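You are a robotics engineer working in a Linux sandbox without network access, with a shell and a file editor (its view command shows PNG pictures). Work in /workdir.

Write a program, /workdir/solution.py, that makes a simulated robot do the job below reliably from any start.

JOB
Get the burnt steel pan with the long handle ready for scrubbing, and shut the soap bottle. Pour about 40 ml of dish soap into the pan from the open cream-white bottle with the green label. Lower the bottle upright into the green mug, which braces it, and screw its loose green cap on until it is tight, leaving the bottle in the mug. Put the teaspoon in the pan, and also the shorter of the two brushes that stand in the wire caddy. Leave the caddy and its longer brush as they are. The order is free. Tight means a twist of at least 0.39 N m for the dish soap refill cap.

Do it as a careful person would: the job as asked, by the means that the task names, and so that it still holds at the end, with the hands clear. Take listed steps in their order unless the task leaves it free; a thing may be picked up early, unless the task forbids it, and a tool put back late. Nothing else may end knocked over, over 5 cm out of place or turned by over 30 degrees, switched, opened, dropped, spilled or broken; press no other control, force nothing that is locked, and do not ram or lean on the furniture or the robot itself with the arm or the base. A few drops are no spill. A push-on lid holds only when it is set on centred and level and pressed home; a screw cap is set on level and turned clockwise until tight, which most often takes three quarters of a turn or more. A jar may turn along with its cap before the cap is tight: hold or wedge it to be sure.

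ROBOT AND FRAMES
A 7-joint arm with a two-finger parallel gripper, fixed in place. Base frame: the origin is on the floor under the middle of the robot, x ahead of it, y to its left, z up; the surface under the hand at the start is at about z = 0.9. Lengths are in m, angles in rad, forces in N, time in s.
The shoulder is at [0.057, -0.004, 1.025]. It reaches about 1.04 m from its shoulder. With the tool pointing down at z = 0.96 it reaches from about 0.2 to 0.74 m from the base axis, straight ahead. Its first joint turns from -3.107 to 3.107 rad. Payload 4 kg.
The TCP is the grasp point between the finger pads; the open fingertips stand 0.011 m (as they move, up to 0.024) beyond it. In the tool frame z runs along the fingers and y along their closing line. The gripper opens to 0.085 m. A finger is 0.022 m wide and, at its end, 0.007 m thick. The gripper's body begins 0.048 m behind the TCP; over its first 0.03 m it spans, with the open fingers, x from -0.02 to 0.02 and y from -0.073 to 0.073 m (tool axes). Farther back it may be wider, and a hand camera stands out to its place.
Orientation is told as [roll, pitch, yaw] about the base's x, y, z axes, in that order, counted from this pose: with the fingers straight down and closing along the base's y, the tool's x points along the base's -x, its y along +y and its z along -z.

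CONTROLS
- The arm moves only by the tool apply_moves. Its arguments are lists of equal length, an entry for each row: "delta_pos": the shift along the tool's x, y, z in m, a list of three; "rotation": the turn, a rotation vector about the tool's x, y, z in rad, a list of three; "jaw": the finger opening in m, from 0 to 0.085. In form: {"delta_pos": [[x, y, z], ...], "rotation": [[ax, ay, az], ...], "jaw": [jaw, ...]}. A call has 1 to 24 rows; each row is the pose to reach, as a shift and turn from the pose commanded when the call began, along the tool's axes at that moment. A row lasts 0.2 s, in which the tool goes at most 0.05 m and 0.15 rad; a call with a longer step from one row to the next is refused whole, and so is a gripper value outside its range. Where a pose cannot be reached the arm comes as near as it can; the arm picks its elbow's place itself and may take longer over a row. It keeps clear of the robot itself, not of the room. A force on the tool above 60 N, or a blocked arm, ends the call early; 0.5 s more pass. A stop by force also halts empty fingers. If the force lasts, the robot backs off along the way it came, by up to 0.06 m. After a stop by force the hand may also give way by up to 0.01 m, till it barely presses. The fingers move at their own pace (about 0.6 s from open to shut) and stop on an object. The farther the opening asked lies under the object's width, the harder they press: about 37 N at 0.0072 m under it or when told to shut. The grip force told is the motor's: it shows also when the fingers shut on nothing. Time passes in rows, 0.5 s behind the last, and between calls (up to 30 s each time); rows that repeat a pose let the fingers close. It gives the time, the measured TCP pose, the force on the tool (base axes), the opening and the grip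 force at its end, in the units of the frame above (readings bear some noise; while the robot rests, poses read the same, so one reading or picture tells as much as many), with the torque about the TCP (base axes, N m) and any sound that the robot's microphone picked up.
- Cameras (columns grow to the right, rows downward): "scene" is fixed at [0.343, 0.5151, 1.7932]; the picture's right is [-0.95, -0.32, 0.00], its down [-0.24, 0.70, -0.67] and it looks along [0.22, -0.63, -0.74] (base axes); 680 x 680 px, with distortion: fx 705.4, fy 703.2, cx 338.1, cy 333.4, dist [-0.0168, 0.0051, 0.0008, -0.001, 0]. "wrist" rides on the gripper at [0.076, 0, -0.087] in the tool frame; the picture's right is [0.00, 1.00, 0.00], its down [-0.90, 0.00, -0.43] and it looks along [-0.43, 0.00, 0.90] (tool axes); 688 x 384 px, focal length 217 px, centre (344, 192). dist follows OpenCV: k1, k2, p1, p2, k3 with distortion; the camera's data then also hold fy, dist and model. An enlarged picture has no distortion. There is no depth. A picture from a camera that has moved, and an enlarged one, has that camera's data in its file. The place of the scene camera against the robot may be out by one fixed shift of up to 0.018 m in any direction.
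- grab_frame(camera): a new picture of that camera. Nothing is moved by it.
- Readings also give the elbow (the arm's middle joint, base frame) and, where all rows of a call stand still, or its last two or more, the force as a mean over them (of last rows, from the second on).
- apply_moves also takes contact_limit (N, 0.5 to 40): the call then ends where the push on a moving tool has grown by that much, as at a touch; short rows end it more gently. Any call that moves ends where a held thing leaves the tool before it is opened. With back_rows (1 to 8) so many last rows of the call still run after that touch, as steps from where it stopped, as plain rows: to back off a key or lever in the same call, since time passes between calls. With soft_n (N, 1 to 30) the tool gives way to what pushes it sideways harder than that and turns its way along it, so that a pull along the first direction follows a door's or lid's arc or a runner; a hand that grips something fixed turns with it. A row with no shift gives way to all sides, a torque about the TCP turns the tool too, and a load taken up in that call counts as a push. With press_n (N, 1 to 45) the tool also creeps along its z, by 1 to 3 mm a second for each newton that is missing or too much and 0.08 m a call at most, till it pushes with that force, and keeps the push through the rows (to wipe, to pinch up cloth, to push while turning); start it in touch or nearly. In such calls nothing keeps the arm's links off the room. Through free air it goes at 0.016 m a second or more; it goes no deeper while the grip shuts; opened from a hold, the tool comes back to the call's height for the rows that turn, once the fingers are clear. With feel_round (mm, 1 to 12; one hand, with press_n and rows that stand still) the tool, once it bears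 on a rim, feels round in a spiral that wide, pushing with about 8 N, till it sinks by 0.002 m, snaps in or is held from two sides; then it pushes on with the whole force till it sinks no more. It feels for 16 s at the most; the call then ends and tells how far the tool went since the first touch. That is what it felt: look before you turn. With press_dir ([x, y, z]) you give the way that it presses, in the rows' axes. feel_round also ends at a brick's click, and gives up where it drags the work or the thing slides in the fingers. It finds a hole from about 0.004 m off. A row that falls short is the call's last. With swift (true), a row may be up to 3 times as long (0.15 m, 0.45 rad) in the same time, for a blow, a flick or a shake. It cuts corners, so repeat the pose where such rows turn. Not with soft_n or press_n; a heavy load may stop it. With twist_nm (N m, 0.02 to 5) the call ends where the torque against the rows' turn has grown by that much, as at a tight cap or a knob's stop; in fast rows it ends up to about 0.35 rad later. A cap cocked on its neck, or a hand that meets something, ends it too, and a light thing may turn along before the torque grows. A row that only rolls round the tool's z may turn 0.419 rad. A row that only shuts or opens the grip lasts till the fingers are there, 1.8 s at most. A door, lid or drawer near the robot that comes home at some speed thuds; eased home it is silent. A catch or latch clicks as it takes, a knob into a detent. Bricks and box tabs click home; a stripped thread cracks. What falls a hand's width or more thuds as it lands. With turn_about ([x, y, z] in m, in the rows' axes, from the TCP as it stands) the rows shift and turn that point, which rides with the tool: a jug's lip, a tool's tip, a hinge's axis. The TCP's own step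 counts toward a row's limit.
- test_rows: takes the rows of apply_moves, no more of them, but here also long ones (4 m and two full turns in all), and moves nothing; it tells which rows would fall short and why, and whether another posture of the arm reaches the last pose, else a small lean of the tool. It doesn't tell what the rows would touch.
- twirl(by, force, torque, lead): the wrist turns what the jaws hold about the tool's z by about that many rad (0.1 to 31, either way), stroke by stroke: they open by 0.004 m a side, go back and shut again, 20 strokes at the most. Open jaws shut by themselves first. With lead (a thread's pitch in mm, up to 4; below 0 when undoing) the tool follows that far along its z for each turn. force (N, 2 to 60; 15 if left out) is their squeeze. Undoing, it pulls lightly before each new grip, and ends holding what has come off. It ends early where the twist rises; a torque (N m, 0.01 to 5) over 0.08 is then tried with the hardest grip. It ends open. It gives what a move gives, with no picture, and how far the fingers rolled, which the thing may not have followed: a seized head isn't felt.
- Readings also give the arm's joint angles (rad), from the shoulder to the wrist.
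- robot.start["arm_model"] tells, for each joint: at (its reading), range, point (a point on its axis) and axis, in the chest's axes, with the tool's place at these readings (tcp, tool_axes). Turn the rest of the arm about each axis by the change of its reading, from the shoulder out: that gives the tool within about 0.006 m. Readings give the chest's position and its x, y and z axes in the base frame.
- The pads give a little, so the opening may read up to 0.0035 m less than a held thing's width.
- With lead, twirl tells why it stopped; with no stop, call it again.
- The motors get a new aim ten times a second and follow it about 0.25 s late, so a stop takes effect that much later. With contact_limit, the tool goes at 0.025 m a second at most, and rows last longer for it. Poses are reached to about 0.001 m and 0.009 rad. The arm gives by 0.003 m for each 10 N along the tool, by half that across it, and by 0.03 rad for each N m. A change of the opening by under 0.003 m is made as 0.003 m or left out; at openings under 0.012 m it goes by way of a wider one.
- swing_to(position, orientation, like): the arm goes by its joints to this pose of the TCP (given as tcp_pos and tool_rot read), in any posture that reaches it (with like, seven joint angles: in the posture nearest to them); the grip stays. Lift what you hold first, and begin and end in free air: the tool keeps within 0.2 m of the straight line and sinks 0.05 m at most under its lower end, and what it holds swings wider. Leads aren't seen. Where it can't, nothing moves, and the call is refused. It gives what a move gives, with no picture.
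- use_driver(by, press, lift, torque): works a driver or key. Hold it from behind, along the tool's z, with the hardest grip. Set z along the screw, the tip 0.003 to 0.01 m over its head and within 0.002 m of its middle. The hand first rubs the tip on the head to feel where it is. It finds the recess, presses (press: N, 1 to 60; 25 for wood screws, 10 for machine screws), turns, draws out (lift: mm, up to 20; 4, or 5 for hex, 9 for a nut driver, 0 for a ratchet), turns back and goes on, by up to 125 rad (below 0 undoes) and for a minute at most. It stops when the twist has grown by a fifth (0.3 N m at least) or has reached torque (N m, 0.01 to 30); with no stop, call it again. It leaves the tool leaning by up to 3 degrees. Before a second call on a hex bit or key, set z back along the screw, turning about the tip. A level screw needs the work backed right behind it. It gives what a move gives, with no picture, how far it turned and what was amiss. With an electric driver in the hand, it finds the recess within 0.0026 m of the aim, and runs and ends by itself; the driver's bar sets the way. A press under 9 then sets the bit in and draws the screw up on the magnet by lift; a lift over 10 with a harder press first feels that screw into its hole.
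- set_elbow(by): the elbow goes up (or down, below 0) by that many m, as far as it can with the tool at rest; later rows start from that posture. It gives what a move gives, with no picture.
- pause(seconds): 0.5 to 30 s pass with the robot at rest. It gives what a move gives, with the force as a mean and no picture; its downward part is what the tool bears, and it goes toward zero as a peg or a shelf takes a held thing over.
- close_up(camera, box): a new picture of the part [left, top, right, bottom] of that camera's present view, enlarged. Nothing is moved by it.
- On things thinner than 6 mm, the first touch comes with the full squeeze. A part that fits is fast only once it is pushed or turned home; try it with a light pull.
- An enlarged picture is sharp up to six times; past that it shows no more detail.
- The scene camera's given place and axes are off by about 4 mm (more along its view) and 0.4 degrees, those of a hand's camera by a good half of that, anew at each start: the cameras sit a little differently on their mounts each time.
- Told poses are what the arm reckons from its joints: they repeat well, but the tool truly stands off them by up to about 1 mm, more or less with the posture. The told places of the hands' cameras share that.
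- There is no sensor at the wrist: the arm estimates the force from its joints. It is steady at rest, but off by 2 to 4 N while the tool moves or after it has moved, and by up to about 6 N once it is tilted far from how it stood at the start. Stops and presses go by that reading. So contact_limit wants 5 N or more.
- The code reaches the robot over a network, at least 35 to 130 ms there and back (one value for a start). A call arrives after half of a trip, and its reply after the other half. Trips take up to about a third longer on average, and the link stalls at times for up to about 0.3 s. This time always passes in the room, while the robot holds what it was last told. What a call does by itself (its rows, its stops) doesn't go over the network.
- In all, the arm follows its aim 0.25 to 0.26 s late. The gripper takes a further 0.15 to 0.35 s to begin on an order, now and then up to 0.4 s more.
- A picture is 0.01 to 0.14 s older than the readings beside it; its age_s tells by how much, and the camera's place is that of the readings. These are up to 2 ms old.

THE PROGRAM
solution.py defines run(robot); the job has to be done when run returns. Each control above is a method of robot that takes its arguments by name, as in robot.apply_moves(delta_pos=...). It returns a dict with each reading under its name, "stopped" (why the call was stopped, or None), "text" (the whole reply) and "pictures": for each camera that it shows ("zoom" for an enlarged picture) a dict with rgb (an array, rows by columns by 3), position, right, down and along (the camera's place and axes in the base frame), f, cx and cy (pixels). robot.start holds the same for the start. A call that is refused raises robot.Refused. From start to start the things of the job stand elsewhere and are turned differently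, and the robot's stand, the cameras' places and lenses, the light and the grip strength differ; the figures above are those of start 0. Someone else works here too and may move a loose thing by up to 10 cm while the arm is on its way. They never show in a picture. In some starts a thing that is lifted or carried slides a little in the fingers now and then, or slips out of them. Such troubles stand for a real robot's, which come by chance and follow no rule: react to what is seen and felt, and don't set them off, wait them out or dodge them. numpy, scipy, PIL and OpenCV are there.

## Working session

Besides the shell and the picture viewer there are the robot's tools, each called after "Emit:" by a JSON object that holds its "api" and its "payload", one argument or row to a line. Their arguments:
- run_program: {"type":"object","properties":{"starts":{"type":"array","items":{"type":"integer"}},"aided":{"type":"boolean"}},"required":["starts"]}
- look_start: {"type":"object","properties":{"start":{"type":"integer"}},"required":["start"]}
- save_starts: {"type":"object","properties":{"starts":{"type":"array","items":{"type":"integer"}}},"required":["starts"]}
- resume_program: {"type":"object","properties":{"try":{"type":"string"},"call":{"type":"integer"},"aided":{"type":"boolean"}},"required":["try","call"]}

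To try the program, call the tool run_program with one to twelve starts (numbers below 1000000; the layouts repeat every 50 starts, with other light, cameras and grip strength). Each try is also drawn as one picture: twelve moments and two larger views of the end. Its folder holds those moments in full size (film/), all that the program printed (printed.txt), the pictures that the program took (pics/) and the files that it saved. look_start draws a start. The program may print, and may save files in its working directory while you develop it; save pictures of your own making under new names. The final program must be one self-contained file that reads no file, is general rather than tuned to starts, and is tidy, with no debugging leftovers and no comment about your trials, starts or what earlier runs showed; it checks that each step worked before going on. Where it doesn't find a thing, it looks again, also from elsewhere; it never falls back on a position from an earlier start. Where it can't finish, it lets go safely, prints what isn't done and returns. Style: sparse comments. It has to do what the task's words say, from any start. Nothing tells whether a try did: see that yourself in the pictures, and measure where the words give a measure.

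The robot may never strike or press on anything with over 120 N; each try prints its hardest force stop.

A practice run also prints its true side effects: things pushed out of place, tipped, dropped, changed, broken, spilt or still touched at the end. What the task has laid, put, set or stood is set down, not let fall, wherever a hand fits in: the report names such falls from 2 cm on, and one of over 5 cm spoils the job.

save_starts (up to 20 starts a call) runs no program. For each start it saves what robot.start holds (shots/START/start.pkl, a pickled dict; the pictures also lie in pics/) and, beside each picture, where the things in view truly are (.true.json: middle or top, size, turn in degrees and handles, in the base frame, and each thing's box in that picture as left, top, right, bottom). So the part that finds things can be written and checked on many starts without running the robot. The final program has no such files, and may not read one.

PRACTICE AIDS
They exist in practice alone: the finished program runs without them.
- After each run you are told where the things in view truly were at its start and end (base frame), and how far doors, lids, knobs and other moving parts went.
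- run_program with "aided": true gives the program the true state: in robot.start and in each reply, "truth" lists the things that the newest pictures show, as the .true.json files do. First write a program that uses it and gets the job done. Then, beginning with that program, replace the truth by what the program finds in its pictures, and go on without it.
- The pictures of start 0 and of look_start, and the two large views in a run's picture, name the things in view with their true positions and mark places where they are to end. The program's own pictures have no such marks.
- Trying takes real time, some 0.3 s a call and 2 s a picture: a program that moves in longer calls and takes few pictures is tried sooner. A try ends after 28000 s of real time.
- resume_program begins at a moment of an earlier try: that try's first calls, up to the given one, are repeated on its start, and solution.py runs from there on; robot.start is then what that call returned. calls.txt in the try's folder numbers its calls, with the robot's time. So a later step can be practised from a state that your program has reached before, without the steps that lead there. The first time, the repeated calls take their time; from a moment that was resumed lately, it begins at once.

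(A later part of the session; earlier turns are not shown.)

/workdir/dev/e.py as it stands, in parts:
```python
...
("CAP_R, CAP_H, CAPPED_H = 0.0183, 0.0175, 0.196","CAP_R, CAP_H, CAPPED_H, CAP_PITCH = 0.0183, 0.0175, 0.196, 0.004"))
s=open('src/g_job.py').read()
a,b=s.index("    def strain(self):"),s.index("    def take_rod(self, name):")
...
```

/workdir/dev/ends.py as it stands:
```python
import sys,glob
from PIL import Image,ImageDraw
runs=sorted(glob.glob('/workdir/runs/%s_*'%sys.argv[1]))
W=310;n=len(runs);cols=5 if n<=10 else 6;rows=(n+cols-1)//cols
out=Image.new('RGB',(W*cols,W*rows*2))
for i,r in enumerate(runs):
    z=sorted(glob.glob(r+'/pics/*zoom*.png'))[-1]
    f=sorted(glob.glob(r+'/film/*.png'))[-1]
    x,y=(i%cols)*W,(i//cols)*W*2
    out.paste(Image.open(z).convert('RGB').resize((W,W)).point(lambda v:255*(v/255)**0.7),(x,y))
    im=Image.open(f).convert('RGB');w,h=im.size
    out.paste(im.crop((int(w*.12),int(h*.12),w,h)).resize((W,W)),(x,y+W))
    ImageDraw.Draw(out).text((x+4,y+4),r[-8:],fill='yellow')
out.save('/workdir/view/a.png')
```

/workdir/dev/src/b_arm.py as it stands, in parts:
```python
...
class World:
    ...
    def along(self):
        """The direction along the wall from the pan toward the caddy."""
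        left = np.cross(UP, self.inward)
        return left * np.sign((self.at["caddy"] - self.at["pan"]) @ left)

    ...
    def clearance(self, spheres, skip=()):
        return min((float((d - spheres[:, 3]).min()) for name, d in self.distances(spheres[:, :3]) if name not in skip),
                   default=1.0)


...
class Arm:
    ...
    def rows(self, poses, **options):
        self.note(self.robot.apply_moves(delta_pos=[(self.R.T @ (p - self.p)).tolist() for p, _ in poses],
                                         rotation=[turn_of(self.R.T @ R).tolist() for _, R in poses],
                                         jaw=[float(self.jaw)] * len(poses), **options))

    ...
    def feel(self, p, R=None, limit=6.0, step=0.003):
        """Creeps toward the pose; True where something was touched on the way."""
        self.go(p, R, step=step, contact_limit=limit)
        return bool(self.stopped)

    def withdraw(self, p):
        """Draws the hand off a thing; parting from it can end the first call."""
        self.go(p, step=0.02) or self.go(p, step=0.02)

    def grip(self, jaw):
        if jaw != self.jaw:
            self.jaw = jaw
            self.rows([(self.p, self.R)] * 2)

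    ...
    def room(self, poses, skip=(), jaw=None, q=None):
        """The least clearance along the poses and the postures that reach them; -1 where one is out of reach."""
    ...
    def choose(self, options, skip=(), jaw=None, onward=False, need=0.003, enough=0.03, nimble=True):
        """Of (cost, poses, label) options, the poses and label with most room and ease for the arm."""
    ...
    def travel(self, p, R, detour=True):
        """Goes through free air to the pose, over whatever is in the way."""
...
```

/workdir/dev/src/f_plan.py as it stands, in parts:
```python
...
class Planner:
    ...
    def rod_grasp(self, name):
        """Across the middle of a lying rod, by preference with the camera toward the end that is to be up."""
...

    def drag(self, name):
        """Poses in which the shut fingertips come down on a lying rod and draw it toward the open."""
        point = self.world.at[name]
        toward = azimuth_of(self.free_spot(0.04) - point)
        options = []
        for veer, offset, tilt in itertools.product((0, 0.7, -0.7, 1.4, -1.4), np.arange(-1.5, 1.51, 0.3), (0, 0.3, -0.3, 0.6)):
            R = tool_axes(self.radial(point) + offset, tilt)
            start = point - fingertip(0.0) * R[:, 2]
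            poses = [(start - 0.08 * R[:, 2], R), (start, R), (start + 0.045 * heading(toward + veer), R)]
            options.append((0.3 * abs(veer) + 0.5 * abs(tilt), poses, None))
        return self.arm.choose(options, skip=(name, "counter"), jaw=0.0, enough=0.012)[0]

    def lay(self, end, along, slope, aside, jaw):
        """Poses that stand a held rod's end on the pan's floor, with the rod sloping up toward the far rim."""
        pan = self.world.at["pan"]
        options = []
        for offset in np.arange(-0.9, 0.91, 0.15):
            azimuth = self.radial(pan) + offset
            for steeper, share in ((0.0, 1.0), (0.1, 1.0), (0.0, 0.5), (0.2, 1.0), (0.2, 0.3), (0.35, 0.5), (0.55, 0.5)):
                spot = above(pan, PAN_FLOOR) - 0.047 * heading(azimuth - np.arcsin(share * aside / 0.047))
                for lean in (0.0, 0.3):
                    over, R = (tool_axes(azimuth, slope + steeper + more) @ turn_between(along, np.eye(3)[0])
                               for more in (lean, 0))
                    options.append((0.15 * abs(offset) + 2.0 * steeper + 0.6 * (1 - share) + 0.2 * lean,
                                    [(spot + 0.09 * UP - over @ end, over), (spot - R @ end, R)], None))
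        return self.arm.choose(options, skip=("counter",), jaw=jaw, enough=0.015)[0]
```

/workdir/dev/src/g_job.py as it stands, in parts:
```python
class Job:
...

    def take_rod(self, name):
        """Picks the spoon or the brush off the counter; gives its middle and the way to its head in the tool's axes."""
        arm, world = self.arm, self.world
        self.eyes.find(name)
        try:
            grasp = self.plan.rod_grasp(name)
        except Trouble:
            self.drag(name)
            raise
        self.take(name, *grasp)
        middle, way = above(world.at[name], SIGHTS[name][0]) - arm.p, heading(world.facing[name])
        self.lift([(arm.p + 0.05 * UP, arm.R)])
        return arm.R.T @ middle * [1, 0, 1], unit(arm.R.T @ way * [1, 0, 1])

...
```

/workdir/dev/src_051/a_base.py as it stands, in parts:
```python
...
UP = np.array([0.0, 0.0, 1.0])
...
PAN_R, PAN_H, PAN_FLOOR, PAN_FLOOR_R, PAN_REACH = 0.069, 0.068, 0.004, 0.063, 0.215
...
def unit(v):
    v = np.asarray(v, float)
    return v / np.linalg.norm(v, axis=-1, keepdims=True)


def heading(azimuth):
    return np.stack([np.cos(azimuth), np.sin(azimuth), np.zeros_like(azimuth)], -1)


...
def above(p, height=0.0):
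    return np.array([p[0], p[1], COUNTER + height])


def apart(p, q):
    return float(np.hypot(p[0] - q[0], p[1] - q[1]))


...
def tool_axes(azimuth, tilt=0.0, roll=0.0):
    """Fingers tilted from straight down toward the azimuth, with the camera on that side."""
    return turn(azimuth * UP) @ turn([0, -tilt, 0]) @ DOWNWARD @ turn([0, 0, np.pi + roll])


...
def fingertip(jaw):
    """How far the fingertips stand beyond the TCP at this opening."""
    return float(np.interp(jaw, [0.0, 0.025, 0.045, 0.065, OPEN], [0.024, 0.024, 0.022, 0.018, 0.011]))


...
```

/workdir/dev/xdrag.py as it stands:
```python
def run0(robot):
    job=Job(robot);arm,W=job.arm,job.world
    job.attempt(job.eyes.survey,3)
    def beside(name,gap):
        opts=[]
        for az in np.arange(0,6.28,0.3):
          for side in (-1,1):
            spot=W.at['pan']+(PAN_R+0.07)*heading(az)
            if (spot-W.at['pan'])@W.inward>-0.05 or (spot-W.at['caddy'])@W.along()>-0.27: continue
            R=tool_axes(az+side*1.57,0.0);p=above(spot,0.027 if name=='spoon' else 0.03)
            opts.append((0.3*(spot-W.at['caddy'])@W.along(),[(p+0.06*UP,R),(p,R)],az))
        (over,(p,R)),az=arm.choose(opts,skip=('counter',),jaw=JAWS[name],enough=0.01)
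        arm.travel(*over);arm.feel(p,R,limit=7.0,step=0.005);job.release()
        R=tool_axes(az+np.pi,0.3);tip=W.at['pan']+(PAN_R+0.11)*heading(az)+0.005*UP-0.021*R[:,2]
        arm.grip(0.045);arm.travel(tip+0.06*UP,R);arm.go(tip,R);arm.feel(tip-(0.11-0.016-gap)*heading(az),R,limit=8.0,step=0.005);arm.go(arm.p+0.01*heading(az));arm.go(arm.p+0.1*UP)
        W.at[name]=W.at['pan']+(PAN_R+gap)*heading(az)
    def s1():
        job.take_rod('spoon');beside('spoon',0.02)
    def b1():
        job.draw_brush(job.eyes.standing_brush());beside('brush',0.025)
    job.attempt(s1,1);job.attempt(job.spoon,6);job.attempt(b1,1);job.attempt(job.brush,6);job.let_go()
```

Emit:
{"api": "run_program", "payload": {
  "starts": [581,582,583,587],
  "aided": true
}}

```text
start 581: the program ran to its end; ended at 404 s after 206 calls; force stops 0; side effects: none; picture: runs/053_start581/film.png
truly, at the start (base frame, m): dish soap refill bottle middle [0.618, -0.038, 0.995], turned 65.0 degrees; burnt milk pan middle [0.763, -0.075, 0.949], turned 90.0 degrees; used mug middle [0.36, -0.362, 0.947], turned -80.0 degrees; used teaspoon middle [0.484, -0.175, 0.907], turned 61.0 degrees; coconut fibre pot brush middle [0.762, 0.235, 1.004], turned 130.0 degrees; dish soap refill cap middle [0.48, -0.05, 0.909], turned -90.0 degrees
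truly, at the end (base frame, m): dish soap refill bottle middle [0.618, -0.038, 0.995], turned 65.0 degrees; burnt milk pan middle [0.764, -0.076, 0.949], turned 86.0 degrees; used mug middle [0.36, -0.362, 0.947], turned -80.0 degrees; used teaspoon middle [0.76, -0.173, 0.944], turned 166.0 degrees; coconut fibre pot brush middle [0.774, -0.14, 0.959], turned 125.0 degrees; soap pump middle [0.791, 0.127, 1.051], slid to -0.0 (shut 0.0, open 0.011); pump collar middle [0.798, 0.126, 0.985], turned -91.0 degrees; soap dispenser middle [0.798, 0.126, 0.98], turned -91.0 degrees; dish soap refill cap middle [0.48, -0.05, 0.909], turned -90.0 degrees; wire hanging clip middle [0.747, 0.167, 0.935], turned -90.0 degrees; clip jaw middle [0.723, 0.166, 0.924], turned to -0.0 degrees (shut -20.0, open 24.0); greasy dinner plate middle [0.575, -0.42, 0.912], turned -90.0 degrees; wire sink caddy middle [0.805, 0.184, 0.958], turned -90.0 degrees; wooden dish brush middle [0.81, 0.24, 1.03], turned 145.0 degrees; striped knitted scrubber middle [0.728, 0.17, 0.86], its own corners [[0.726, 0.213, 0.813], [0.727, 0.138, 0.805], [0.735, 0.127, 0.906], [0.728, 0.201, 0.915]], 15% lying open; used teacup middle [0.8, -0.515, 0.931], turned -60.0 degrees
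truly, parts that move: tap spout turns from 0 (shut) to 55 (open) degrees: 0 at the start, 0 to 0 on the way, 0 at the end; soap pump slides from 0 (shut) to 11 (open) mm: -0 at the start, -0 to -0 on the way, -0 at the end; cutlery unit drawer slides from 0 (shut) to 565 (open) mm: 0 at the start, 0 to 0 on the way, 0 at the end; clip jaw turns from -20 (shut) to 24 (open) degrees: -0 at the start, -0 to -0 on the way, -0 at the end; tap lever turns from 0 (shut) to 18 (open) degrees: 0 at the start, 0 to 0 on the way, 0 at the end; tap heat hub turns from 0 (shut) to 70 (open) degrees: -0 at the start, -0 to -0 on the way, -0 at the end
The s1 step was broken off: the spoon did not come up with the hand.
JUMP 107 b1/beside:brush/release/grip brush [0.652, -0.247, 0.925] [0.65, -0.231, 0.932] 116
JUMP 113 b1/beside:brush/feel/go brush [0.65, -0.231, 0.932] [0.666, -0.196, 0.932] 116
The brush step was broken off: there is no room for the hand.

start 582: the program ran to its end; ended at 339 s after 165 calls; force stops 0; side effects: none; picture: runs/053_start582/film.png
truly, at the start (base frame, m): dish soap refill bottle middle [0.672, -0.126, 0.995], turned 125.0 degrees; burnt milk pan middle [0.877, -0.239, 0.949], turned -80.0 degrees; used mug middle [0.366, -0.36, 0.947], turned 88.0 degrees; used teaspoon middle [0.647, -0.264, 0.907], turned 38.0 degrees; coconut fibre pot brush middle [0.813, 0.135, 1.004], turned 130.0 degrees; dish soap refill cap middle [0.53, -0.15, 0.909], turned -90.0 degrees
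truly, at the end (base frame, m): dish soap refill bottle middle [0.672, -0.126, 0.995], turned 125.0 degrees; burnt milk pan middle [0.875, -0.237, 0.949], turned -77.0 degrees; used mug middle [0.366, -0.36, 0.947], turned 88.0 degrees; used teaspoon middle [0.866, -0.185, 0.945], turned 153.0 degrees; coconut fibre pot brush middle [0.871, -0.144, 0.96], turned 163.0 degrees; soap pump middle [0.841, 0.027, 1.051], slid to -0.0 (shut 0.0, open 0.011); pump collar middle [0.848, 0.027, 0.985], turned -91.0 degrees; soap dispenser middle [0.848, 0.027, 0.98], turned -91.0 degrees; wooden dish brush middle [0.86, 0.141, 1.03], turned 145.0 degrees; wire hanging clip middle [0.797, 0.067, 0.935], turned -90.0 degrees; clip jaw middle [0.772, 0.067, 0.924], turned to -0.0 degrees (shut -20.0, open 24.0); wire sink caddy middle [0.855, 0.084, 0.958], turned -90.0 degrees; dish soap refill cap middle [0.53, -0.15, 0.909], turned -90.0 degrees; striped knitted scrubber middle [0.779, 0.07, 0.86], its own corners [[0.776, 0.113, 0.813], [0.778, 0.038, 0.805], [0.785, 0.027, 0.906], [0.777, 0.101, 0.914]], 14% lying open; wooden chopping board middle [0.931, 0.21, 1.093], turned -90.0 degrees; tap lever middle [0.832, 0.23, 1.033], turned to 0.0 degrees (shut 0.0, open 18.0)
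truly, parts that move: tap spout turns from 0 (shut) to 55 (open) degrees: 0 at the start, 0 to 0 on the way, 0 at the end; cutlery unit drawer slides from 0 (shut) to 565 (open) mm: 0 at the start, 0 to 0 on the way, 0 at the end; soap pump slides from 0 (shut) to 11 (open) mm: -0 at the start, -0 to -0 on the way, -0 at the end; clip jaw turns from -20 (shut) to 24 (open) degrees: -0 at the start, -0 to -0 on the way, -0 at the end; tap lever turns from 0 (shut) to 18 (open) degrees: 0 at the start, 0 to 0 on the way, 0 at the end; tap heat hub turns from 0 (shut) to 70 (open) degrees: -0 at the start, -0 to -0 on the way, -0 at the end
The s1 step was broken off: there is no room for the hand.
JUMP 63 spoon/take_rod:spoon/close_in:spoon/feel/go spoon [0.647, -0.263, 0.907] [0.724, -0.285, 0.907] 13
The spoon step was broken off: the spoon was not where the hand went for it.
The b1 step was broken off: there is no room for the hand.
JUMP 122 let_go/put_down/release/grip brush [0.643, -0.257, 0.924] [0.657, -0.267, 0.932] 116

start 583: the program ran to its end; ended at 707 s after 372 calls; force stops 0; side effects: none; picture: runs/053_start583/film.png
truly, at the start (base frame, m): dish soap refill bottle middle [0.514, -0.212, 0.995], turned -72.0 degrees; burnt milk pan middle [0.815, -0.1, 0.949], turned -98.0 degrees; used mug middle [0.308, -0.397, 0.947], turned -111.0 degrees; used teaspoon middle [0.683, -0.196, 0.907], turned -100.0 degrees; coconut fibre pot brush middle [0.763, 0.235, 1.004], turned 130.0 degrees; dish soap refill cap middle [0.48, -0.05, 0.909], turned -90.0 degrees
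truly, at the end (base frame, m): dish soap refill bottle middle [0.514, -0.212, 0.995], turned -72.0 degrees; burnt milk pan middle [0.815, -0.1, 0.949], turned -98.0 degrees; used mug middle [0.308, -0.397, 0.947], turned -111.0 degrees; used teaspoon middle [0.758, -0.117, 0.907], turned -79.0 degrees; coconut fibre pot brush middle [0.725, -0.014, 0.93], turned -172.0 degrees; soap pump middle [0.791, 0.126, 1.051], slid to -0.0 (shut 0.0, open 0.011); pump collar middle [0.798, 0.126, 0.985], turned -91.0 degrees; soap dispenser middle [0.798, 0.126, 0.98], turned -91.0 degrees; wooden dish brush middle [0.805, 0.224, 1.031], turned 176.0 degrees; dish soap refill cap middle [0.48, -0.05, 0.909], turned -90.0 degrees; clip jaw middle [0.723, 0.166, 0.924], turned to -0.0 degrees (shut -20.0, open 24.0); wire hanging clip middle [0.747, 0.167, 0.935], turned -90.0 degrees; wire sink caddy middle [0.805, 0.183, 0.958], turned -90.0 degrees; striped knitted scrubber middle [0.729, 0.17, 0.86], its own corners [[0.726, 0.213, 0.813], [0.727, 0.137, 0.805], [0.735, 0.126, 0.906], [0.728, 0.201, 0.915]], 15% lying open; tap lever middle [0.782, 0.33, 1.033], turned to 0.0 degrees (shut 0.0, open 18.0); wooden chopping board middle [0.881, 0.31, 1.093], turned -90.0 degrees
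truly, parts that move: tap spout turns from 0 (shut) to 55 (open) degrees: 0 at the start, 0 to 0 on the way, 0 at the end; soap pump slides from 0 (shut) to 11 (open) mm: -0 at the start, -0 to -0 on the way, -0 at the end; cutlery unit drawer slides from 0 (shut) to 565 (open) mm: 0 at the start, 0 to 0 on the way, 0 at the end; clip jaw turns from -20 (shut) to 24 (open) degrees: -0 at the start, -0 to -0 on the way, -0 at the end; tap lever turns from 0 (shut) to 18 (open) degrees: 0 at the start, 0 to 0 on the way, 0 at the end; tap heat hub turns from 0 (shut) to 70 (open) degrees: -0 at the start, -0 to -0 on the way, -0 at the end
JUMP 56 s1/beside:spoon/feel/go spoon [0.708, -0.098, 0.907] [0.754, -0.08, 0.907] 13
The spoon step was broken off: there is no room for the hand.
The spoon step was broken off: there is no room for the hand.
The spoon step was broken off: there is no room for the hand.
The spoon step was broken off: there is no room for the hand.
The spoon step was broken off: there is no room for the hand.
The spoon step was broken off: there is no room for the hand.
JUMP 193 b1/beside:brush/release/grip brush [0.683, -0.046, 0.924] [0.689, -0.033, 0.931] 113
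JUMP 199 b1/beside:brush/feel/go brush [0.689, -0.033, 0.931] [0.725, -0.012, 0.93] 110
The brush step was broken off: there is no room for the hand.
The brush step was broken off: there is no room for the hand.
The brush step was broken off: there is no room for the hand.
The brush step was broken off: there is no room for the hand.
The brush step was broken off: there is no room for the hand.
The brush step was broken off: there is no room for the hand.

start 587: the program ran to its end; ended at 394 s after 189 calls; force stops 0; side effects: none; picture: runs/053_start587/film.png
truly, at the start (base frame, m): dish soap refill bottle middle [0.496, -0.13, 0.995], turned -10.0 degrees; burnt milk pan middle [0.757, -0.146, 0.949], turned 170.0 degrees; used mug middle [0.237, -0.11, 0.947], turned 111.0 degrees; used teaspoon middle [0.484, -0.203, 0.907], turned 175.0 degrees; coconut fibre pot brush middle [0.763, 0.235, 1.004], turned 130.0 degrees; dish soap refill cap middle [0.48, -0.05, 0.909], turned -90.0 degrees
truly, at the end (base frame, m): dish soap refill bottle middle [0.496, -0.13, 0.995], turned -10.0 degrees; burnt milk pan middle [0.756, -0.149, 0.949], turned 174.0 degrees; used mug middle [0.237, -0.11, 0.947], turned 111.0 degrees; used teaspoon middle [0.385, -0.174, 0.907], turned 176.0 degrees; coconut fibre pot brush middle [0.781, -0.067, 0.932], turned 115.0 degrees; soap pump middle [0.791, 0.128, 1.051], slid to -0.0 (shut 0.0, open 0.011); pump collar middle [0.798, 0.127, 0.985], turned -91.0 degrees; soap dispenser middle [0.798, 0.127, 0.98], turned -91.0 degrees; dish soap refill cap middle [0.48, -0.05, 0.909], turned -90.0 degrees; wire hanging clip middle [0.747, 0.168, 0.935], turned -90.0 degrees; clip jaw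 middle [0.723, 0.167, 0.924], turned to -0.0 degrees (shut -20.0, open 24.0); wooden dish brush middle [0.81, 0.241, 1.03], turned 145.0 degrees; wire sink caddy middle [0.805, 0.185, 0.958], turned -90.0 degrees; greasy dinner plate middle [0.575, -0.42, 0.912], turned -90.0 degrees; used teacup middle [0.8, -0.515, 0.931], turned -60.0 degrees; striped knitted scrubber middle [0.729, 0.17, 0.86], its own corners [[0.726, 0.213, 0.813], [0.727, 0.138, 0.805], [0.735, 0.127, 0.906], [0.727, 0.202, 0.914]], 14% lying open
truly, parts that move: tap spout turns from 0 (shut) to 55 (open) degrees: 0 at the start, 0 to 0 on the way, 0 at the end; soap pump slides from 0 (shut) to 11 (open) mm: -0 at the start, -0 to -0 on the way, -0 at the end; clip jaw turns from -20 (shut) to 24 (open) degrees: -0 at the start, -0 to -0 on the way, -0 at the end; cutlery unit drawer slides from 0 (shut) to 565 (open) mm: 0 at the start, 0 to 0 on the way, 0 at the end; tap lever turns from 0 (shut) to 18 (open) degrees: 0 at the start, 0 to 0 on the way, 0 at the end; tap heat hub turns from 0 (shut) to 70 (open) degrees: -0 at the start, -0 to -0 on the way, -0 at the end
The s1 step was broken off: there is no room for the hand.
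The spoon step was broken off: there is no room for the hand.
The spoon step was broken off: there is no room for the hand.
JUMP 112 spoon/take_rod:spoon/close_in:spoon/feel/go spoon [0.462, -0.2, 0.907] [0.385, -0.174, 0.907] 13
The spoon step was broken off: the spoon was not where the hand went for it.
The spoon step was broken off: there is no room for the hand.
The spoon step was broken off: there is no room for the hand.
The spoon step was broken off: there is no room for the hand.
JUMP 170 b1/beside:brush/release/grip brush [0.726, -0.062, 0.926] [0.737, -0.054, 0.932] 116
JUMP 177 b1/beside:brush/feel/go brush [0.737, -0.054, 0.932] [0.781, -0.067, 0.932] 116
```

```bash
cd /workdir/runs; cat ../dev/fake50.txt | cut -c1-200; for n in 587 583 581; do echo == $n; grep "drag:[a-z]*/\(feel\|go\)\|TROUBLE\|measure spoon\|measure brush" 053_start$n/log.txt | sed 's/apply_moves//; s/np.float64//; s/take_rod:[a-z]*//; s/stopped in row \([0-9]*\): the force on the tool changed by as much as was aske/STOP/'| cut -c1-190 | head -24; done; grep "long\[" 053_start583/log.txt | cut -c1-250 | tail -3
```

```text
== 587
  measure spoon (array([ 0.4840375 , -0.20338152,  0.9       ]), (3.0630528372500483))
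40 113.9  s1//drag:spoon/feel/go p[0.449, -0.2087, 0.9516] w0.0000 F[-1.0, -1.7, -1.5]   
41 116.2  s1//drag:spoon/feel/go p[0.4589, -0.2082, 0.9391] w0.0000 F[-1.4, -2.6, -0.7] STOP  spoon[0.486, -0.203, 0.907] y175 t4
42 119.2  s1//drag:spoon/go p[0.4265, -0.2052, 0.9295] w0.0000 F[2.4, -3.4, 17.0]   spoon[0.476, -0.203, 0.909] y175 t13
43 120.1  s1//drag:spoon/go p[0.4134, -0.203, 0.9298] w0.0000 F[-0.8, -2.3, 0.3]   spoon[0.462, -0.201, 0.907] y176 t13
  TROUBLE s1 there is no room for the hand 
  measure spoon (array([ 0.4617939 , -0.20093982,  0.9       ]), (3.1154127148098785))
  measure spoon (array([ 0.4637939 , -0.20093982,  0.9       ]), (3.1154127148098785))
  measure spoon (array([ 0.4627939 , -0.20093982,  0.9       ]), (3.0892327760299634))
  measure spoon (array([ 0.4627939 , -0.20093982,  0.9       ]), (3.1154127148098785))
  TROUBLE spoon there is no room for the hand 
  measure spoon (array([ 0.4641, -0.2012,  0.9   ]), (3.1154127148098785))
  measure spoon (array([ 0.4631, -0.2012,  0.9   ]), (3.0892327760299634))
  measure spoon (array([ 0.4631, -0.2002,  0.9   ]), (3.1154127148098785))
  TROUBLE spoon there is no room for the hand 
  measure spoon (array([ 0.464 , -0.2007,  0.9   ]), (3.0892327760299634))
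  measure spoon (array([ 0.463 , -0.2007,  0.9   ]), (3.0892327760299634))
  measure spoon None
  TROUBLE spoon the spoon was not where the hand went for it 
  measure spoon (array([ 0.453 , -0.1657,  0.9   ]), (0.20943951023931956))
  measure spoon (array([ 0.448 , -0.1667,  0.9   ]), (0.20943951023931956))
  TROUBLE spoon there is no room for the hand 
  measure spoon (array([ 0.447 , -0.1677,  0.9   ]), (0.20943951023931956))
  TROUBLE spoon there is no room for the hand 
== 583
  measure spoon (array([ 0.68263491, -0.19554393,  0.9       ]), (4.529129408925286))
  measure spoon (array([ 0.68363491, -0.19454393,  0.9       ]), (4.555309347705201))
  measure spoon (array([ 0.68263491, -0.19754393,  0.9       ]), (4.555309347705201))
  measure spoon (array([ 0.75432341, -0.07892825,  0.9       ]), (4.895648551844095))
68 149.2  spoon//drag:spoon/feel/go p[0.7381, -0.0872, 0.9599] w0.0000 F[0.0, 2.1, 1.7]   
69 152.2  spoon//drag:spoon/feel/go p[0.7463, -0.0835, 0.9343] w0.0000 F[1.4, 3.3, 2.2] stopped in row 12: the force on the tool changed by as much as was ask  spoon[0.756, -0.08, 0.907] y-8
70 155.2  spoon//drag:spoon/go p[0.7238, -0.1171, 0.9261] w0.0000 F[3.0, 2.6, 5.5]   spoon[0.747, -0.104, 0.907] y-81 t18
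71 156.0  spoon//drag:spoon/go p[0.7211, -0.1238, 0.9283] w0.0000 F[1.9, 2.6, 2.1]   
  TROUBLE spoon there is no room for the hand 
  measure spoon (array([ 0.74836844, -0.10248187,  0.9       ]), (4.86946861306418))
  measure spoon (array([ 0.74836844, -0.10248187,  0.9       ]), (4.86946861306418))
86 183.7  spoon//drag:spoon/feel/go p[0.73, -0.0996, 0.9591] w0.0000 F[1.0, 2.2, 1.9]   
87 186.9  spoon//drag:spoon/feel/go p[0.7398, -0.1008, 0.9339] w0.0000 F[2.8, 2.7, 2.9] stopped in row 13: the force on the tool changed by as much as was ask  spoon[0.749, -0.104, 0.907] y-
88 189.9  spoon//drag:spoon/go p[0.707, -0.1212, 0.926] w0.0000 F[6.1, 3.4, 9.1]   spoon[0.751, -0.104, 0.907] y-81 t13
89 190.7  spoon//drag:spoon/go p[0.6976, -0.1254, 0.9258] w0.0000 F[2.8, 2.2, 3.2]   
  TROUBLE spoon there is no room for the hand 
  measure spoon None
  measure spoon (array([ 0.75161521, -0.10244413,  0.9       ]), (4.895648551844094))
106 221.0  spoon//drag:spoon/feel/go p[0.7333, -0.1004, 0.959] w0.0000 F[2.8, 0.5, 1.5]   
107 224.2  spoon//drag:spoon/feel/go p[0.7426, -0.1012, 0.9336] w0.0000 F[2.1, 1.9, 2.0] stopped in row 13: the force on the tool changed by as much as was ask  spoon[0.753, -0.104, 0.907] y
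108 227.2  spoon//drag:spoon/go p[0.7112, -0.1214, 0.926] w0.0000 F[6.9, 4.6, 9.0]   spoon[0.751, -0.107, 0.907] y-80 t18
109 228.0  spoon//drag:spoon/go p[0.7009, -0.1257, 0.9258] w0.0000 F[4.2, 2.0, 3.3]   
  TROUBLE spoon there is no room for the hand 
  measure spoon None
== 581
  measure spoon (array([ 0.48419851, -0.17497831,  0.9       ]), (1.0471975511965976))
  measure spoon (array([ 0.48419851, -0.17397831,  0.9       ]), (1.0471975511965976))
  measure spoon (array([ 0.48219851, -0.17697831,  0.9       ]), (1.0471975511965976))
  TROUBLE s1 the spoon did not come up with the hand stopped in row 4: the held thing left the tool; the commande
  measure spoon (array([ 0.4819, -0.1767,  0.9   ]), (1.0471975511965976))
  measure spoon (array([ 0.4809, -0.1787,  0.9   ]), (1.0210176124166828))
  measure spoon (array([ 0.4789, -0.1817,  0.9   ]), (1.0471975511965976))
  measure brush (array([ 0.68046088, -0.19812833,  0.9       ]), 2.775073510670984)
136 281.5  brush//drag:brush/feel/go p[0.6616, -0.1981, 0.9584] w0.0000 F[0.0, -0.7, -1.3]   
137 283.7  brush//drag:brush/feel/go p[0.6674, -0.1982, 0.9458] w0.0000 F[2.2, -0.7, 0.9] STOP  brush[0.677, -0.201, 0.92] y-108 t88
138 286.6  brush//drag:brush/go p[0.6276, -0.1936, 0.9455] w0.0000 F[2.8, -1.7, 12.2]   brush[0.637, -0.197, 0.92] y-108 t88
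  TROUBLE brush there is no room for the hand 
  measure brush (array([ 0.62969219, -0.1886648 ,  0.9       ]), 2.827433388230814)
  measure brush (array([ 0.62669219, -0.1876648 ,  0.9       ]), 2.827433388230814)
  measure brush (array([ 0.63169219, -0.1896648 ,  0.9       ]), 2.7227136331111543)
37 90.8 swing_to survey/find:pan/confirm:pan/hover:pan/travel/swing p[0.8008, -0.0275, 1.1254] w0.0852 F[1.4, 1.1, 0.6]   long[0.81, 0.24, 1.03] y146 t6 wire[0.805, 0.183, 0.958] y-90 t1
189 390.3 swing_to b1/beside:brush/travel/swing/swing p[0.761, 0.3082, 1.2044] w0.0163 F[1.3, 3.8, 1.0]   brush[0.763, 0.316, 1.199] y178 t44 long[0.812, 0.239, 1.031] y146 t6
190 394.9 swing_to b1/beside:brush/travel/swing/swing p[0.689, -0.0493, 1.2001] w0.0163 F[1.5, 2.2, 0.2]   brush[0.685, -0.048, 1.191] y-166 t84 long[0.805, 0.224, 1.031] y176 t6
```

```bash
cd /workdir/dev; python3 - <<'E'
from ed import *
import re
s=open('src/f_plan.py').read();a=s.index('    def drag(');b=s.index('    def lay(')
s=s[:a]+'''    def rake(self, name):
        """Poses in which the shut fingertips come down beside a lying rod and push it to where there is more room."""
        point, facing = self.world.at[name], self.world.facing[name]
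        push = max(facing + np.pi / 2, facing - np.pi / 2, key=lambda azimuth: self.world.clearance(
            np.array([[*above(point + 0.01 * heading(azimuth), PAN_H), 0.0]]), (name, "counter")))
        options = []
        for offset, swivel, tilt in itertools.product((0, 0.03, -0.03, 0.06, -0.06), np.arange(8) * np.pi / 4, (0, 0.3, -0.3, 0.6)):
            R, gap = tool_axes(push + swivel, tilt), 0.03 if offset > 0 else 0.021
            tip = above(point + offset * heading(facing) - gap * heading(push), self.arm.sag + 0.002 + 0.011 * abs(tilt))
            start = tip - fingertip(0.0) * R[:, 2]
            options.append((5.0 * abs(offset) + 0.3 * abs(tilt),
                            [(start + 0.04 * UP, R), (start, R), (start + (gap + 0.025) * heading(push), R)], None))
        return self.arm.choose(options, skip=(name, "counter"), jaw=0.0, enough=0.012)[0]

'''+s[b:];open('src/f_plan.py','w').write(s)
s=open('src/g_job.py').read();a=s.index('    def drag(');b=s.index('    def take_rod(')
s=s[:a]+'''    def rake(self, name):
        """Pushes a rod out from where the fingers cannot get round it."""
        arm = self.arm
        over, start, end = self.plan.rake(name)
        arm.grip(0.0)
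        arm.travel(*over)
        arm.feel(*start, limit=8.0)
        arm.feel(arm.p + end[0] - start[0], limit=12.0)
        arm.withdraw(arm.p + 0.04 * UP)
        self.world.at[name] = self.world.at[name] + 0.02 * unit(end[0] - start[0])

'''+s[b:];s=s.replace('self.drag(name)','self.rake(name)');open('src/g_job.py','w').write(s)
E
cat > rk.py <<'E'
import sys,glob
from common import *
exec(''.join(open(f).read() for f in sorted(glob.glob('src/[a-g]_*.py'))))
from tplan import setup as _s
log=say=lambda *a:None
def one(s):
    W0,a0=_s(s%50);J=Job(a0.robot);W=J.world;W.at,W.facing,W.inward=dict(W0.at),dict(W0.facing),W0.inward
    W.at['bottle']=W.at['cap']=W.at['mug'];rng=np.random.default_rng(s)
    while 1:
        p=W.at['pan']+rng.uniform(0.08,0.15)*heading(rng.uniform(0,6.3));f=rng.uniform(0,6.3)
        if (p-W.at['pan'])@W.inward<0.02 and (p-W.at['caddy'])@W.along()<-0.2 and min(apart(p+k*heading(f),W.at['pan'])-(0.012 if k>0.03 else 0) for k in np.linspace(-.07,.06,14))>PAN_R: break
    W.at['spoon'],W.facing['spoon']=p,f
    try: J.plan.rod_grasp('spoon');return 'grasp'
    except Trouble: pass
    try: J.plan.rake('spoon');return 'rake'
    except Trouble: return 'none'
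from multiprocessing import Pool
from collections import Counter
print(Counter(Pool(2).map(one,range(200))))
E
time python3 rk.py; cat fake50.txt
```

```text
Counter({'grasp': 114, 'rake': 75, 'none': 11})
real	0m21.284s
user	0m39.077s
sys	0m0.666s
```

```bash
cd /workdir/dev; sed -i "s/job.draw_brush(job.eyes.standing_brush());/job.draw_brush(job.eyes.standing_brush());arm.go(arm.p-0.1*W.inward-0.15*W.along()+0.12*UP);/; s/job.attempt(s1,1)/job.attempt(s1,3)/" xdrag.py; cat src/[a-g]_*.py rec.py xdrag.py > ../solution.py
```

```text
(no output)
```

Emit:
{"api": "run_program", "payload": {
  "starts": [581,583,587,603],
  "aided": true
}}

```text
start 581: the program ran to its end; ended at 460 s after 234 calls; force stops 0; side effects: none; picture: runs/054_start581/film.png
truly, at the start (base frame, m): dish soap refill bottle middle [0.618, -0.038, 0.995], turned 65.0 degrees; burnt milk pan middle [0.763, -0.075, 0.949], turned 90.0 degrees; used mug middle [0.36, -0.362, 0.947], turned -80.0 degrees; used teaspoon middle [0.484, -0.175, 0.907], turned 61.0 degrees; coconut fibre pot brush middle [0.762, 0.235, 1.004], turned 130.0 degrees; dish soap refill cap middle [0.48, -0.05, 0.909], turned -90.0 degrees
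truly, at the end (base frame, m): dish soap refill bottle middle [0.618, -0.038, 0.995], turned 65.0 degrees; burnt milk pan middle [0.763, -0.076, 0.949], turned 87.0 degrees; used mug middle [0.36, -0.362, 0.947], turned -80.0 degrees; used teaspoon middle [0.757, -0.169, 0.942], turned 164.0 degrees; coconut fibre pot brush middle [0.778, -0.142, 0.977], turned 102.0 degrees; soap pump middle [0.79, 0.128, 1.051], slid to -0.0 (shut 0.0, open 0.011); pump collar middle [0.798, 0.127, 0.985], turned -91.0 degrees; soap dispenser middle [0.797, 0.127, 0.98], turned -91.0 degrees; dish soap refill cap middle [0.48, -0.05, 0.909], turned -90.0 degrees; wire hanging clip middle [0.746, 0.168, 0.935], turned -90.0 degrees; clip jaw middle [0.722, 0.167, 0.924], turned to -0.0 degrees (shut -20.0, open 24.0); greasy dinner plate middle [0.575, -0.42, 0.912], turned -90.0 degrees; wire sink caddy middle [0.804, 0.185, 0.958], turned -90.0 degrees; wooden dish brush middle [0.809, 0.241, 1.03], turned 146.0 degrees; striped knitted scrubber middle [0.729, 0.17, 0.859], its own corners [[0.726, 0.213, 0.813], [0.728, 0.138, 0.805], [0.735, 0.127, 0.906], [0.727, 0.201, 0.914]], 14% lying open; used teacup middle [0.8, -0.515, 0.931], turned -60.0 degrees
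truly, parts that move: tap spout turns from 0 (shut) to 55 (open) degrees: 0 at the start, 0 to 0 on the way, 0 at the end; soap pump slides from 0 (shut) to 11 (open) mm: -0 at the start, -0 to -0 on the way, -0 at the end; cutlery unit drawer slides from 0 (shut) to 565 (open) mm: 0 at the start, 0 to 0 on the way, 0 at the end; clip jaw turns from -20 (shut) to 24 (open) degrees: -0 at the start, -0 to -0 on the way, -0 at the end; tap lever turns from 0 (shut) to 18 (open) degrees: 0 at the start, 0 to 0 on the way, 0 at the end; tap heat hub turns from 0 (shut) to 70 (open) degrees: -0 at the start, -0 to -0 on the way, -0 at the end
JUMP 60 s1/beside:spoon/feel/go spoon [0.664, -0.252, 0.907] [0.694, -0.223, 0.907] 1
The spoon step was broken off: there is no room for the hand.
JUMP 128 b1/beside:brush/release/grip brush [0.652, -0.249, 0.925] [0.65, -0.233, 0.932] 116
JUMP 134 b1/beside:brush/feel/go brush [0.65, -0.233, 0.932] [0.664, -0.199, 0.932] 116
The brush step was broken off: there is no room for the hand.
The brush step was broken off: the brush was not where the hand went for it.

start 583: the program ran to its end; ended at 419 s after 227 calls; force stops 0; side effects: none; picture: runs/054_start583/film.png
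truly, at the start (base frame, m): dish soap refill bottle middle [0.514, -0.212, 0.995], turned -72.0 degrees; burnt milk pan middle [0.815, -0.1, 0.949], turned -98.0 degrees; used mug middle [0.308, -0.397, 0.947], turned -111.0 degrees; used teaspoon middle [0.683, -0.196, 0.907], turned -100.0 degrees; coconut fibre pot brush middle [0.763, 0.235, 1.004], turned 130.0 degrees; dish soap refill cap middle [0.48, -0.05, 0.909], turned -90.0 degrees
truly, at the end (base frame, m): dish soap refill bottle middle [0.514, -0.212, 0.995], turned -72.0 degrees; burnt milk pan middle [0.815, -0.1, 0.949], turned -98.0 degrees; used mug middle [0.308, -0.397, 0.947], turned -111.0 degrees; used teaspoon middle [0.717, -0.08, 0.907], turned -108.0 degrees; coconut fibre pot brush middle [0.833, -0.012, 0.959], turned 167.0 degrees; soap pump middle [0.791, 0.127, 1.051], slid to -0.0 (shut 0.0, open 0.011); pump collar middle [0.798, 0.126, 0.985], turned -91.0 degrees; soap dispenser middle [0.798, 0.126, 0.98], turned -91.0 degrees; wooden dish brush middle [0.81, 0.24, 1.03], turned 145.0 degrees; wire sink caddy middle [0.805, 0.184, 0.958], turned -90.0 degrees; wire hanging clip middle [0.747, 0.167, 0.935], turned -90.0 degrees; clip jaw middle [0.723, 0.166, 0.924], turned to -0.0 degrees (shut -20.0, open 24.0); wooden chopping board middle [0.881, 0.31, 1.093], turned -90.0 degrees; striped knitted scrubber middle [0.729, 0.17, 0.86], its own corners [[0.726, 0.213, 0.813], [0.727, 0.137, 0.805], [0.735, 0.127, 0.906], [0.728, 0.201, 0.915]], 15% lying open; tap lever middle [0.782, 0.33, 1.033], turned to 0.0 degrees (shut 0.0, open 18.0); dish soap refill cap middle [0.48, -0.05, 0.909], turned -90.0 degrees
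truly, parts that move: tap spout turns from 0 (shut) to 55 (open) degrees: 0 at the start, 0 to 0 on the way, 0 at the end; soap pump slides from 0 (shut) to 11 (open) mm: -0 at the start, -0 to -0 on the way, -0 at the end; cutlery unit drawer slides from 0 (shut) to 565 (open) mm: 0 at the start, 0 to 0 on the way, 0 at the end; clip jaw turns from -20 (shut) to 24 (open) degrees: -0 at the start, -0 to -0 on the way, -0 at the end; tap lever turns from 0 (shut) to 18 (open) degrees: 0 at the start, 0 to 0 on the way, 0 at the end; tap heat hub turns from 0 (shut) to 70 (open) degrees: -0 at the start, -0 to -0 on the way, -0 at the end
JUMP 56 s1/beside:spoon/feel/go spoon [0.708, -0.097, 0.907] [0.754, -0.078, 0.907] 13
The spoon step was broken off: there is no room for the hand.
The spoon step was broken off: the spoon was not where the hand went for it.
The spoon step was broken off: there is no room for the hand.
The spoon step was broken off: the spoon was not where the hand went for it.
The spoon step was broken off: there is no room for the hand.
The spoon step was broken off: there is no room for the hand.
The b1 step was broken off: there is no room for the hand.

start 587: the program ran to its end; ended at 505 s after 249 calls; force stops 0; side effects: none; picture: runs/054_start587/film.png
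truly, at the start (base frame, m): dish soap refill bottle middle [0.496, -0.13, 0.995], turned -10.0 degrees; burnt milk pan middle [0.757, -0.146, 0.949], turned 170.0 degrees; used mug middle [0.237, -0.11, 0.947], turned 111.0 degrees; used teaspoon middle [0.484, -0.203, 0.907], turned 175.0 degrees; coconut fibre pot brush middle [0.763, 0.235, 1.004], turned 130.0 degrees; dish soap refill cap middle [0.48, -0.05, 0.909], turned -90.0 degrees
truly, at the end (base frame, m): dish soap refill bottle middle [0.496, -0.13, 0.995], turned -10.0 degrees; burnt milk pan middle [0.755, -0.155, 0.949], turned 175.0 degrees; used mug middle [0.237, -0.11, 0.947], turned 111.0 degrees; used teaspoon middle [0.849, -0.198, 0.951], turned 143.0 degrees; coconut fibre pot brush middle [0.849, -0.162, 0.962], turned 125.0 degrees; soap pump middle [0.791, 0.127, 1.051], slid to -0.0 (shut 0.0, open 0.011); pump collar middle [0.798, 0.127, 0.985], turned -91.0 degrees; soap dispenser middle [0.798, 0.127, 0.98], turned -91.0 degrees; dish soap refill cap middle [0.48, -0.05, 0.909], turned -90.0 degrees; wire hanging clip middle [0.747, 0.167, 0.935], turned -90.0 degrees; clip jaw middle [0.723, 0.167, 0.924], turned to -0.0 degrees (shut -20.0, open 24.0); wooden dish brush middle [0.81, 0.241, 1.03], turned 145.0 degrees; wire sink caddy middle [0.805, 0.184, 0.958], turned -90.0 degrees; greasy dinner plate middle [0.575, -0.42, 0.912], turned -90.0 degrees; used teacup middle [0.8, -0.515, 0.931], turned -60.0 degrees; striped knitted scrubber middle [0.729, 0.17, 0.86], its own corners [[0.726, 0.213, 0.813], [0.728, 0.138, 0.805], [0.735, 0.127, 0.906], [0.727, 0.201, 0.914]], 14% lying open
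truly, parts that move: tap spout turns from 0 (shut) to 55 (open) degrees: 0 at the start, 0 to 0 on the way, 0 at the end; soap pump slides from 0 (shut) to 11 (open) mm: -0 at the start, -0 to -0 on the way, -0 at the end; clip jaw turns from -20 (shut) to 24 (open) degrees: -0 at the start, -0 to -0 on the way, -0 at the end; cutlery unit drawer slides from 0 (shut) to 565 (open) mm: 0 at the start, 0 to 0 on the way, 0 at the end; tap lever turns from 0 (shut) to 18 (open) degrees: 0 at the start, 0 to 0 on the way, 0 at the end; tap heat hub turns from 0 (shut) to 70 (open) degrees: -0 at the start, -0 to -0 on the way, -0 at the end
The s1 step was broken off: there is no room for the hand.
JUMP 66 s1/beside:spoon/feel/go spoon [0.727, -0.081, 0.907] [0.753, -0.107, 0.907] 5
The spoon step was broken off: there is no room for the hand.
The spoon step was broken off: there is no room for the hand.
JUMP 146 b1/beside:brush/release/grip brush [0.726, -0.064, 0.926] [0.741, -0.06, 0.932] 116
JUMP 153 b1/beside:brush/feel/go brush [0.741, -0.06, 0.932] [0.78, -0.071, 0.932] 116
The brush step was broken off: there is no room for the hand.
The brush step was broken off: the brush was not where the hand went for it.

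start 603: the program ran to its end; ended at 343 s after 183 calls; force stops 0; side effects: none; picture: runs/054_start603/film.png
truly, at the start (base frame, m): dish soap refill bottle middle [0.63, -0.063, 0.995], turned -49.0 degrees; burnt milk pan middle [0.842, -0.135, 0.949], turned -80.0 degrees; used mug middle [0.263, -0.233, 0.947], turned 74.0 degrees; used teaspoon middle [0.479, -0.106, 0.907], turned -175.0 degrees; coconut fibre pot brush middle [0.763, 0.235, 1.004], turned 130.0 degrees; dish soap refill cap middle [0.48, -0.05, 0.909], turned -90.0 degrees; greasy dinner plate middle [0.575, -0.42, 0.912], turned -90.0 degrees
truly, at the end (base frame, m): dish soap refill bottle middle [0.63, -0.063, 0.995], turned -49.0 degrees; burnt milk pan middle [0.842, -0.133, 0.949], turned -78.0 degrees; used mug middle [0.263, -0.233, 0.947], turned 74.0 degrees; used teaspoon middle [0.835, -0.076, 0.942], turned 15.0 degrees; coconut fibre pot brush middle [0.835, -0.044, 0.958], turned 163.0 degrees; soap pump middle [0.791, 0.128, 1.051], slid to -0.0 (shut 0.0, open 0.011); pump collar middle [0.798, 0.127, 0.985], turned -91.0 degrees; soap dispenser middle [0.798, 0.127, 0.98], turned -91.0 degrees; wooden dish brush middle [0.81, 0.241, 1.03], turned 145.0 degrees; wire hanging clip middle [0.747, 0.168, 0.935], turned -90.0 degrees; wire sink caddy middle [0.805, 0.185, 0.958], turned -90.0 degrees; clip jaw middle [0.722, 0.167, 0.924], turned to -0.0 degrees (shut -20.0, open 24.0); wooden chopping board middle [0.881, 0.31, 1.093], turned -90.0 degrees; striped knitted scrubber middle [0.729, 0.17, 0.86], its own corners [[0.726, 0.213, 0.813], [0.728, 0.138, 0.805], [0.735, 0.127, 0.906], [0.727, 0.202, 0.914]], 14% lying open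; tap lever middle [0.782, 0.33, 1.033], turned to 0.0 degrees (shut 0.0, open 18.0); dish soap refill cap middle [0.48, -0.05, 0.909], turned -90.0 degrees
truly, parts that move: tap spout turns from 0 (shut) to 55 (open) degrees: 0 at the start, 0 to 0 on the way, 0 at the end; soap pump slides from 0 (shut) to 11 (open) mm: -0 at the start, -0 to -0 on the way, -0 at the end; cutlery unit drawer slides from 0 (shut) to 565 (open) mm: 0 at the start, 0 to 0 on the way, 0 at the end; clip jaw turns from -20 (shut) to 24 (open) degrees: -0 at the start, -0 to -0 on the way, -0 at the end; tap lever turns from 0 (shut) to 18 (open) degrees: 0 at the start, 0 to 0 on the way, 0 at the end; tap heat hub turns from 0 (shut) to 70 (open) degrees: -0 at the start, -0 to -0 on the way, -0 at the end
The s1 step was broken off: there is no room for the hand.
The s1 step was broken off: there is no room for the hand.
The s1 step was broken off: there is no room for the hand.
The b1 step was broken off: there is no room for the hand.
JUMP 135 let_go/put_down/release/grip brush [0.453, -0.15, 0.924] [0.466, -0.161, 0.932] 116
```

```bash
cd /workdir/runs; grep "rake:[a-z]*/\(feel\|go\)\|TROUBLE\|measure spoon\|close_in:spoon/feel" 054_start583/log.txt | sed 's/apply_moves//; s/np.float64//; s/take_rod:[a-z]*//; s/stopped in row \([0-9]*\): the force on the tool changed by as much as was aske*/STOP/'| cut -c1-170 | sed -n 5,40p; echo; grep "close_in:brush/feel\|measure brush\|clasp:brush\|brush/lift\|brush/lay\|laid" 054_start581/log.txt | sed 's/apply_moves//; s/np.float64//; s/take_rod:[a-z]*//; s/stopped in row \([0-9]*\): the force on the tool changed by as much as was aske*/STOP/'| cut -c1-200 | tail -18; cd ..; python3 dev/ends.py 054
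```

```text
  measure spoon (array([ 0.75432341, -0.07642825,  0.9       ]), (4.843288674284265))
69 135.0  spoon//rake:spoon/feel/go p[0.7746, -0.1039, 0.9284] w0.0000 F[0.9, 1.5, 1.2]   
70 139.3  spoon//rake:spoon/feel/go p[0.7196, -0.1111, 0.9286] w0.0000 F[1.5, 2.2, 1.3]   spoon[0.719, -0.081, 0.907] y-107 t13
  TROUBLE spoon there is no room for the hand 
  measure spoon (array([ 0.71849452, -0.07703878,  0.9       ]), (4.450589592585541))
  measure spoon (array([ 0.71749452, -0.08403878,  0.9       ]), (4.398229715025711))
  TROUBLE spoon the spoon was not where the hand went for it 
  measure spoon (array([ 0.71849452, -0.07803878,  0.9       ]), (4.450589592585541))
96 178.7  spoon//close_in:spoon/feel/go p[0.719, -0.0775, 0.9275] w0.0256 F[-0.3, 3.6, 2.4]   
  TROUBLE spoon there is no room for the hand 
  measure spoon (array([ 0.717 , -0.0772,  0.9   ]), (4.424409653805626))
  measure spoon (array([ 0.718 , -0.0782,  0.9   ]), (4.424409653805626))
114 213.6  spoon//close_in:spoon/feel/go p[0.7183, -0.078, 0.9275] w0.0256 F[0.5, 3.1, 1.9]   
  measure spoon (array([ 0.723 , -0.0602,  0.9   ]), (4.450589592585541))
  TROUBLE spoon the spoon was not where the hand went for it 
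  measure spoon (array([ 0.717 , -0.0772,  0.9   ]), (4.450589592585541))
130 240.8  spoon//close_in:spoon/feel/go p[0.7175, -0.0774, 0.928] w0.0256 F[0.4, 1.8, 1.7]   
  TROUBLE spoon there is no room for the hand 
  measure spoon (array([ 0.7162, -0.0765,  0.9   ]), (4.450589592585541))
  measure spoon (array([ 0.7172, -0.0785,  0.9   ]), (4.424409653805626))
148 277.6  spoon//close_in:spoon/feel/go p[0.7184, -0.0774, 0.9277] w0.0264 F[2.0, 1.5, 2.8]   
  measure spoon (array([ 0.7182, -0.0735,  0.9   ]), (4.424409653805626))
  TROUBLE spoon there is no room for the hand 
  TROUBLE b1 there is no room for the hand 

  measure brush (array([ 0.67746088, -0.20212833,  0.9       ]), 2.775073510670984)
  measure brush (array([ 0.64229352, -0.24879994,  0.9       ]), 2.4085543677521746)
  measure brush (array([ 0.64329352, -0.24879994,  0.9       ]), 2.5132741228718345)
  measure brush (array([ 0.63829352, -0.24179994,  0.9       ]), 2.4609142453120048)
  measure brush (array([ 0.64429352, -0.24679994,  0.9       ]), 2.4609142453120048)
208 431.7  brush//close_in:brush/feel/go p[0.6363, -0.2408, 0.925] w0.0385 F[0.5, -0.6, 0.3]   
209 433.1  brush//clasp:brush/grip p[0.6362, -0.2408, 0.9251] w0.0161 F[0.5, -0.7, 0.5]   
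210 434.5  brush//lift p[0.6366, -0.2401, 0.9751] w0.0161 F[1.8, 0.8, -0.2]   brush[0.628, -0.238, 0.982] y-161 t116
211 439.5  brush/lay/travel/move p[0.6908, -0.2021, 1.1405] w0.0161 F[0.5, -0.3, -0.7]   brush[0.685, -0.194, 1.146] y153 t109
212 442.9  brush/lay/travel/move p[0.7751, -0.1438, 1.1391] w0.0164 F[1.8, 0.1, 0.1]   brush[0.778, -0.141, 1.149] y95 t78
213 444.1  brush/lay/travel/move p[0.7756, -0.144, 1.0624] w0.0164 F[1.0, -1.5, 1.0]   brush[0.779, -0.141, 1.073] y96 t77
214 0.0 grab_frame brush/lay/moved:pan/frame pNone w0.0000 FNone   brush[0.778, -0.141, 1.072] y96 t78
215 447.6  brush/lay/feel/go p[0.7753, -0.1437, 0.9935] w0.0164 F[1.8, -1.1, 0.5]   brush[0.779, -0.141, 1.003] y92 t80
216 449.8  brush/lay/feel/go p[0.7752, -0.1437, 0.9715] w0.0164 F[1.8, -0.5, 0.6]   pan[0.763, -0.076, 0.949] y87 t0 spoon[0.762, -0.161, 0.942] y167 t33 brush[0.779, -0.141, 0.981] y92 t80
  laid [-0.0002  0.      0.0009] False 0.0164
217 0.0 grab_frame brush/lay/moved:pan/frame pNone w0.0000 FNone   
218 451.4  brush/lay/release/grip p[0.7752, -0.1436, 0.9717] w0.0374 F[1.6, -0.3, 0.9]   spoon[0.757, -0.169, 0.942] y164 t36 brush[0.778, -0.142, 0.977] y102 t79
219 453.0  brush/lay/release/withdraw/go p[0.7248, -0.1324, 1.0321] w0.0374 F[0.1, -1.2, 0.0]   
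```

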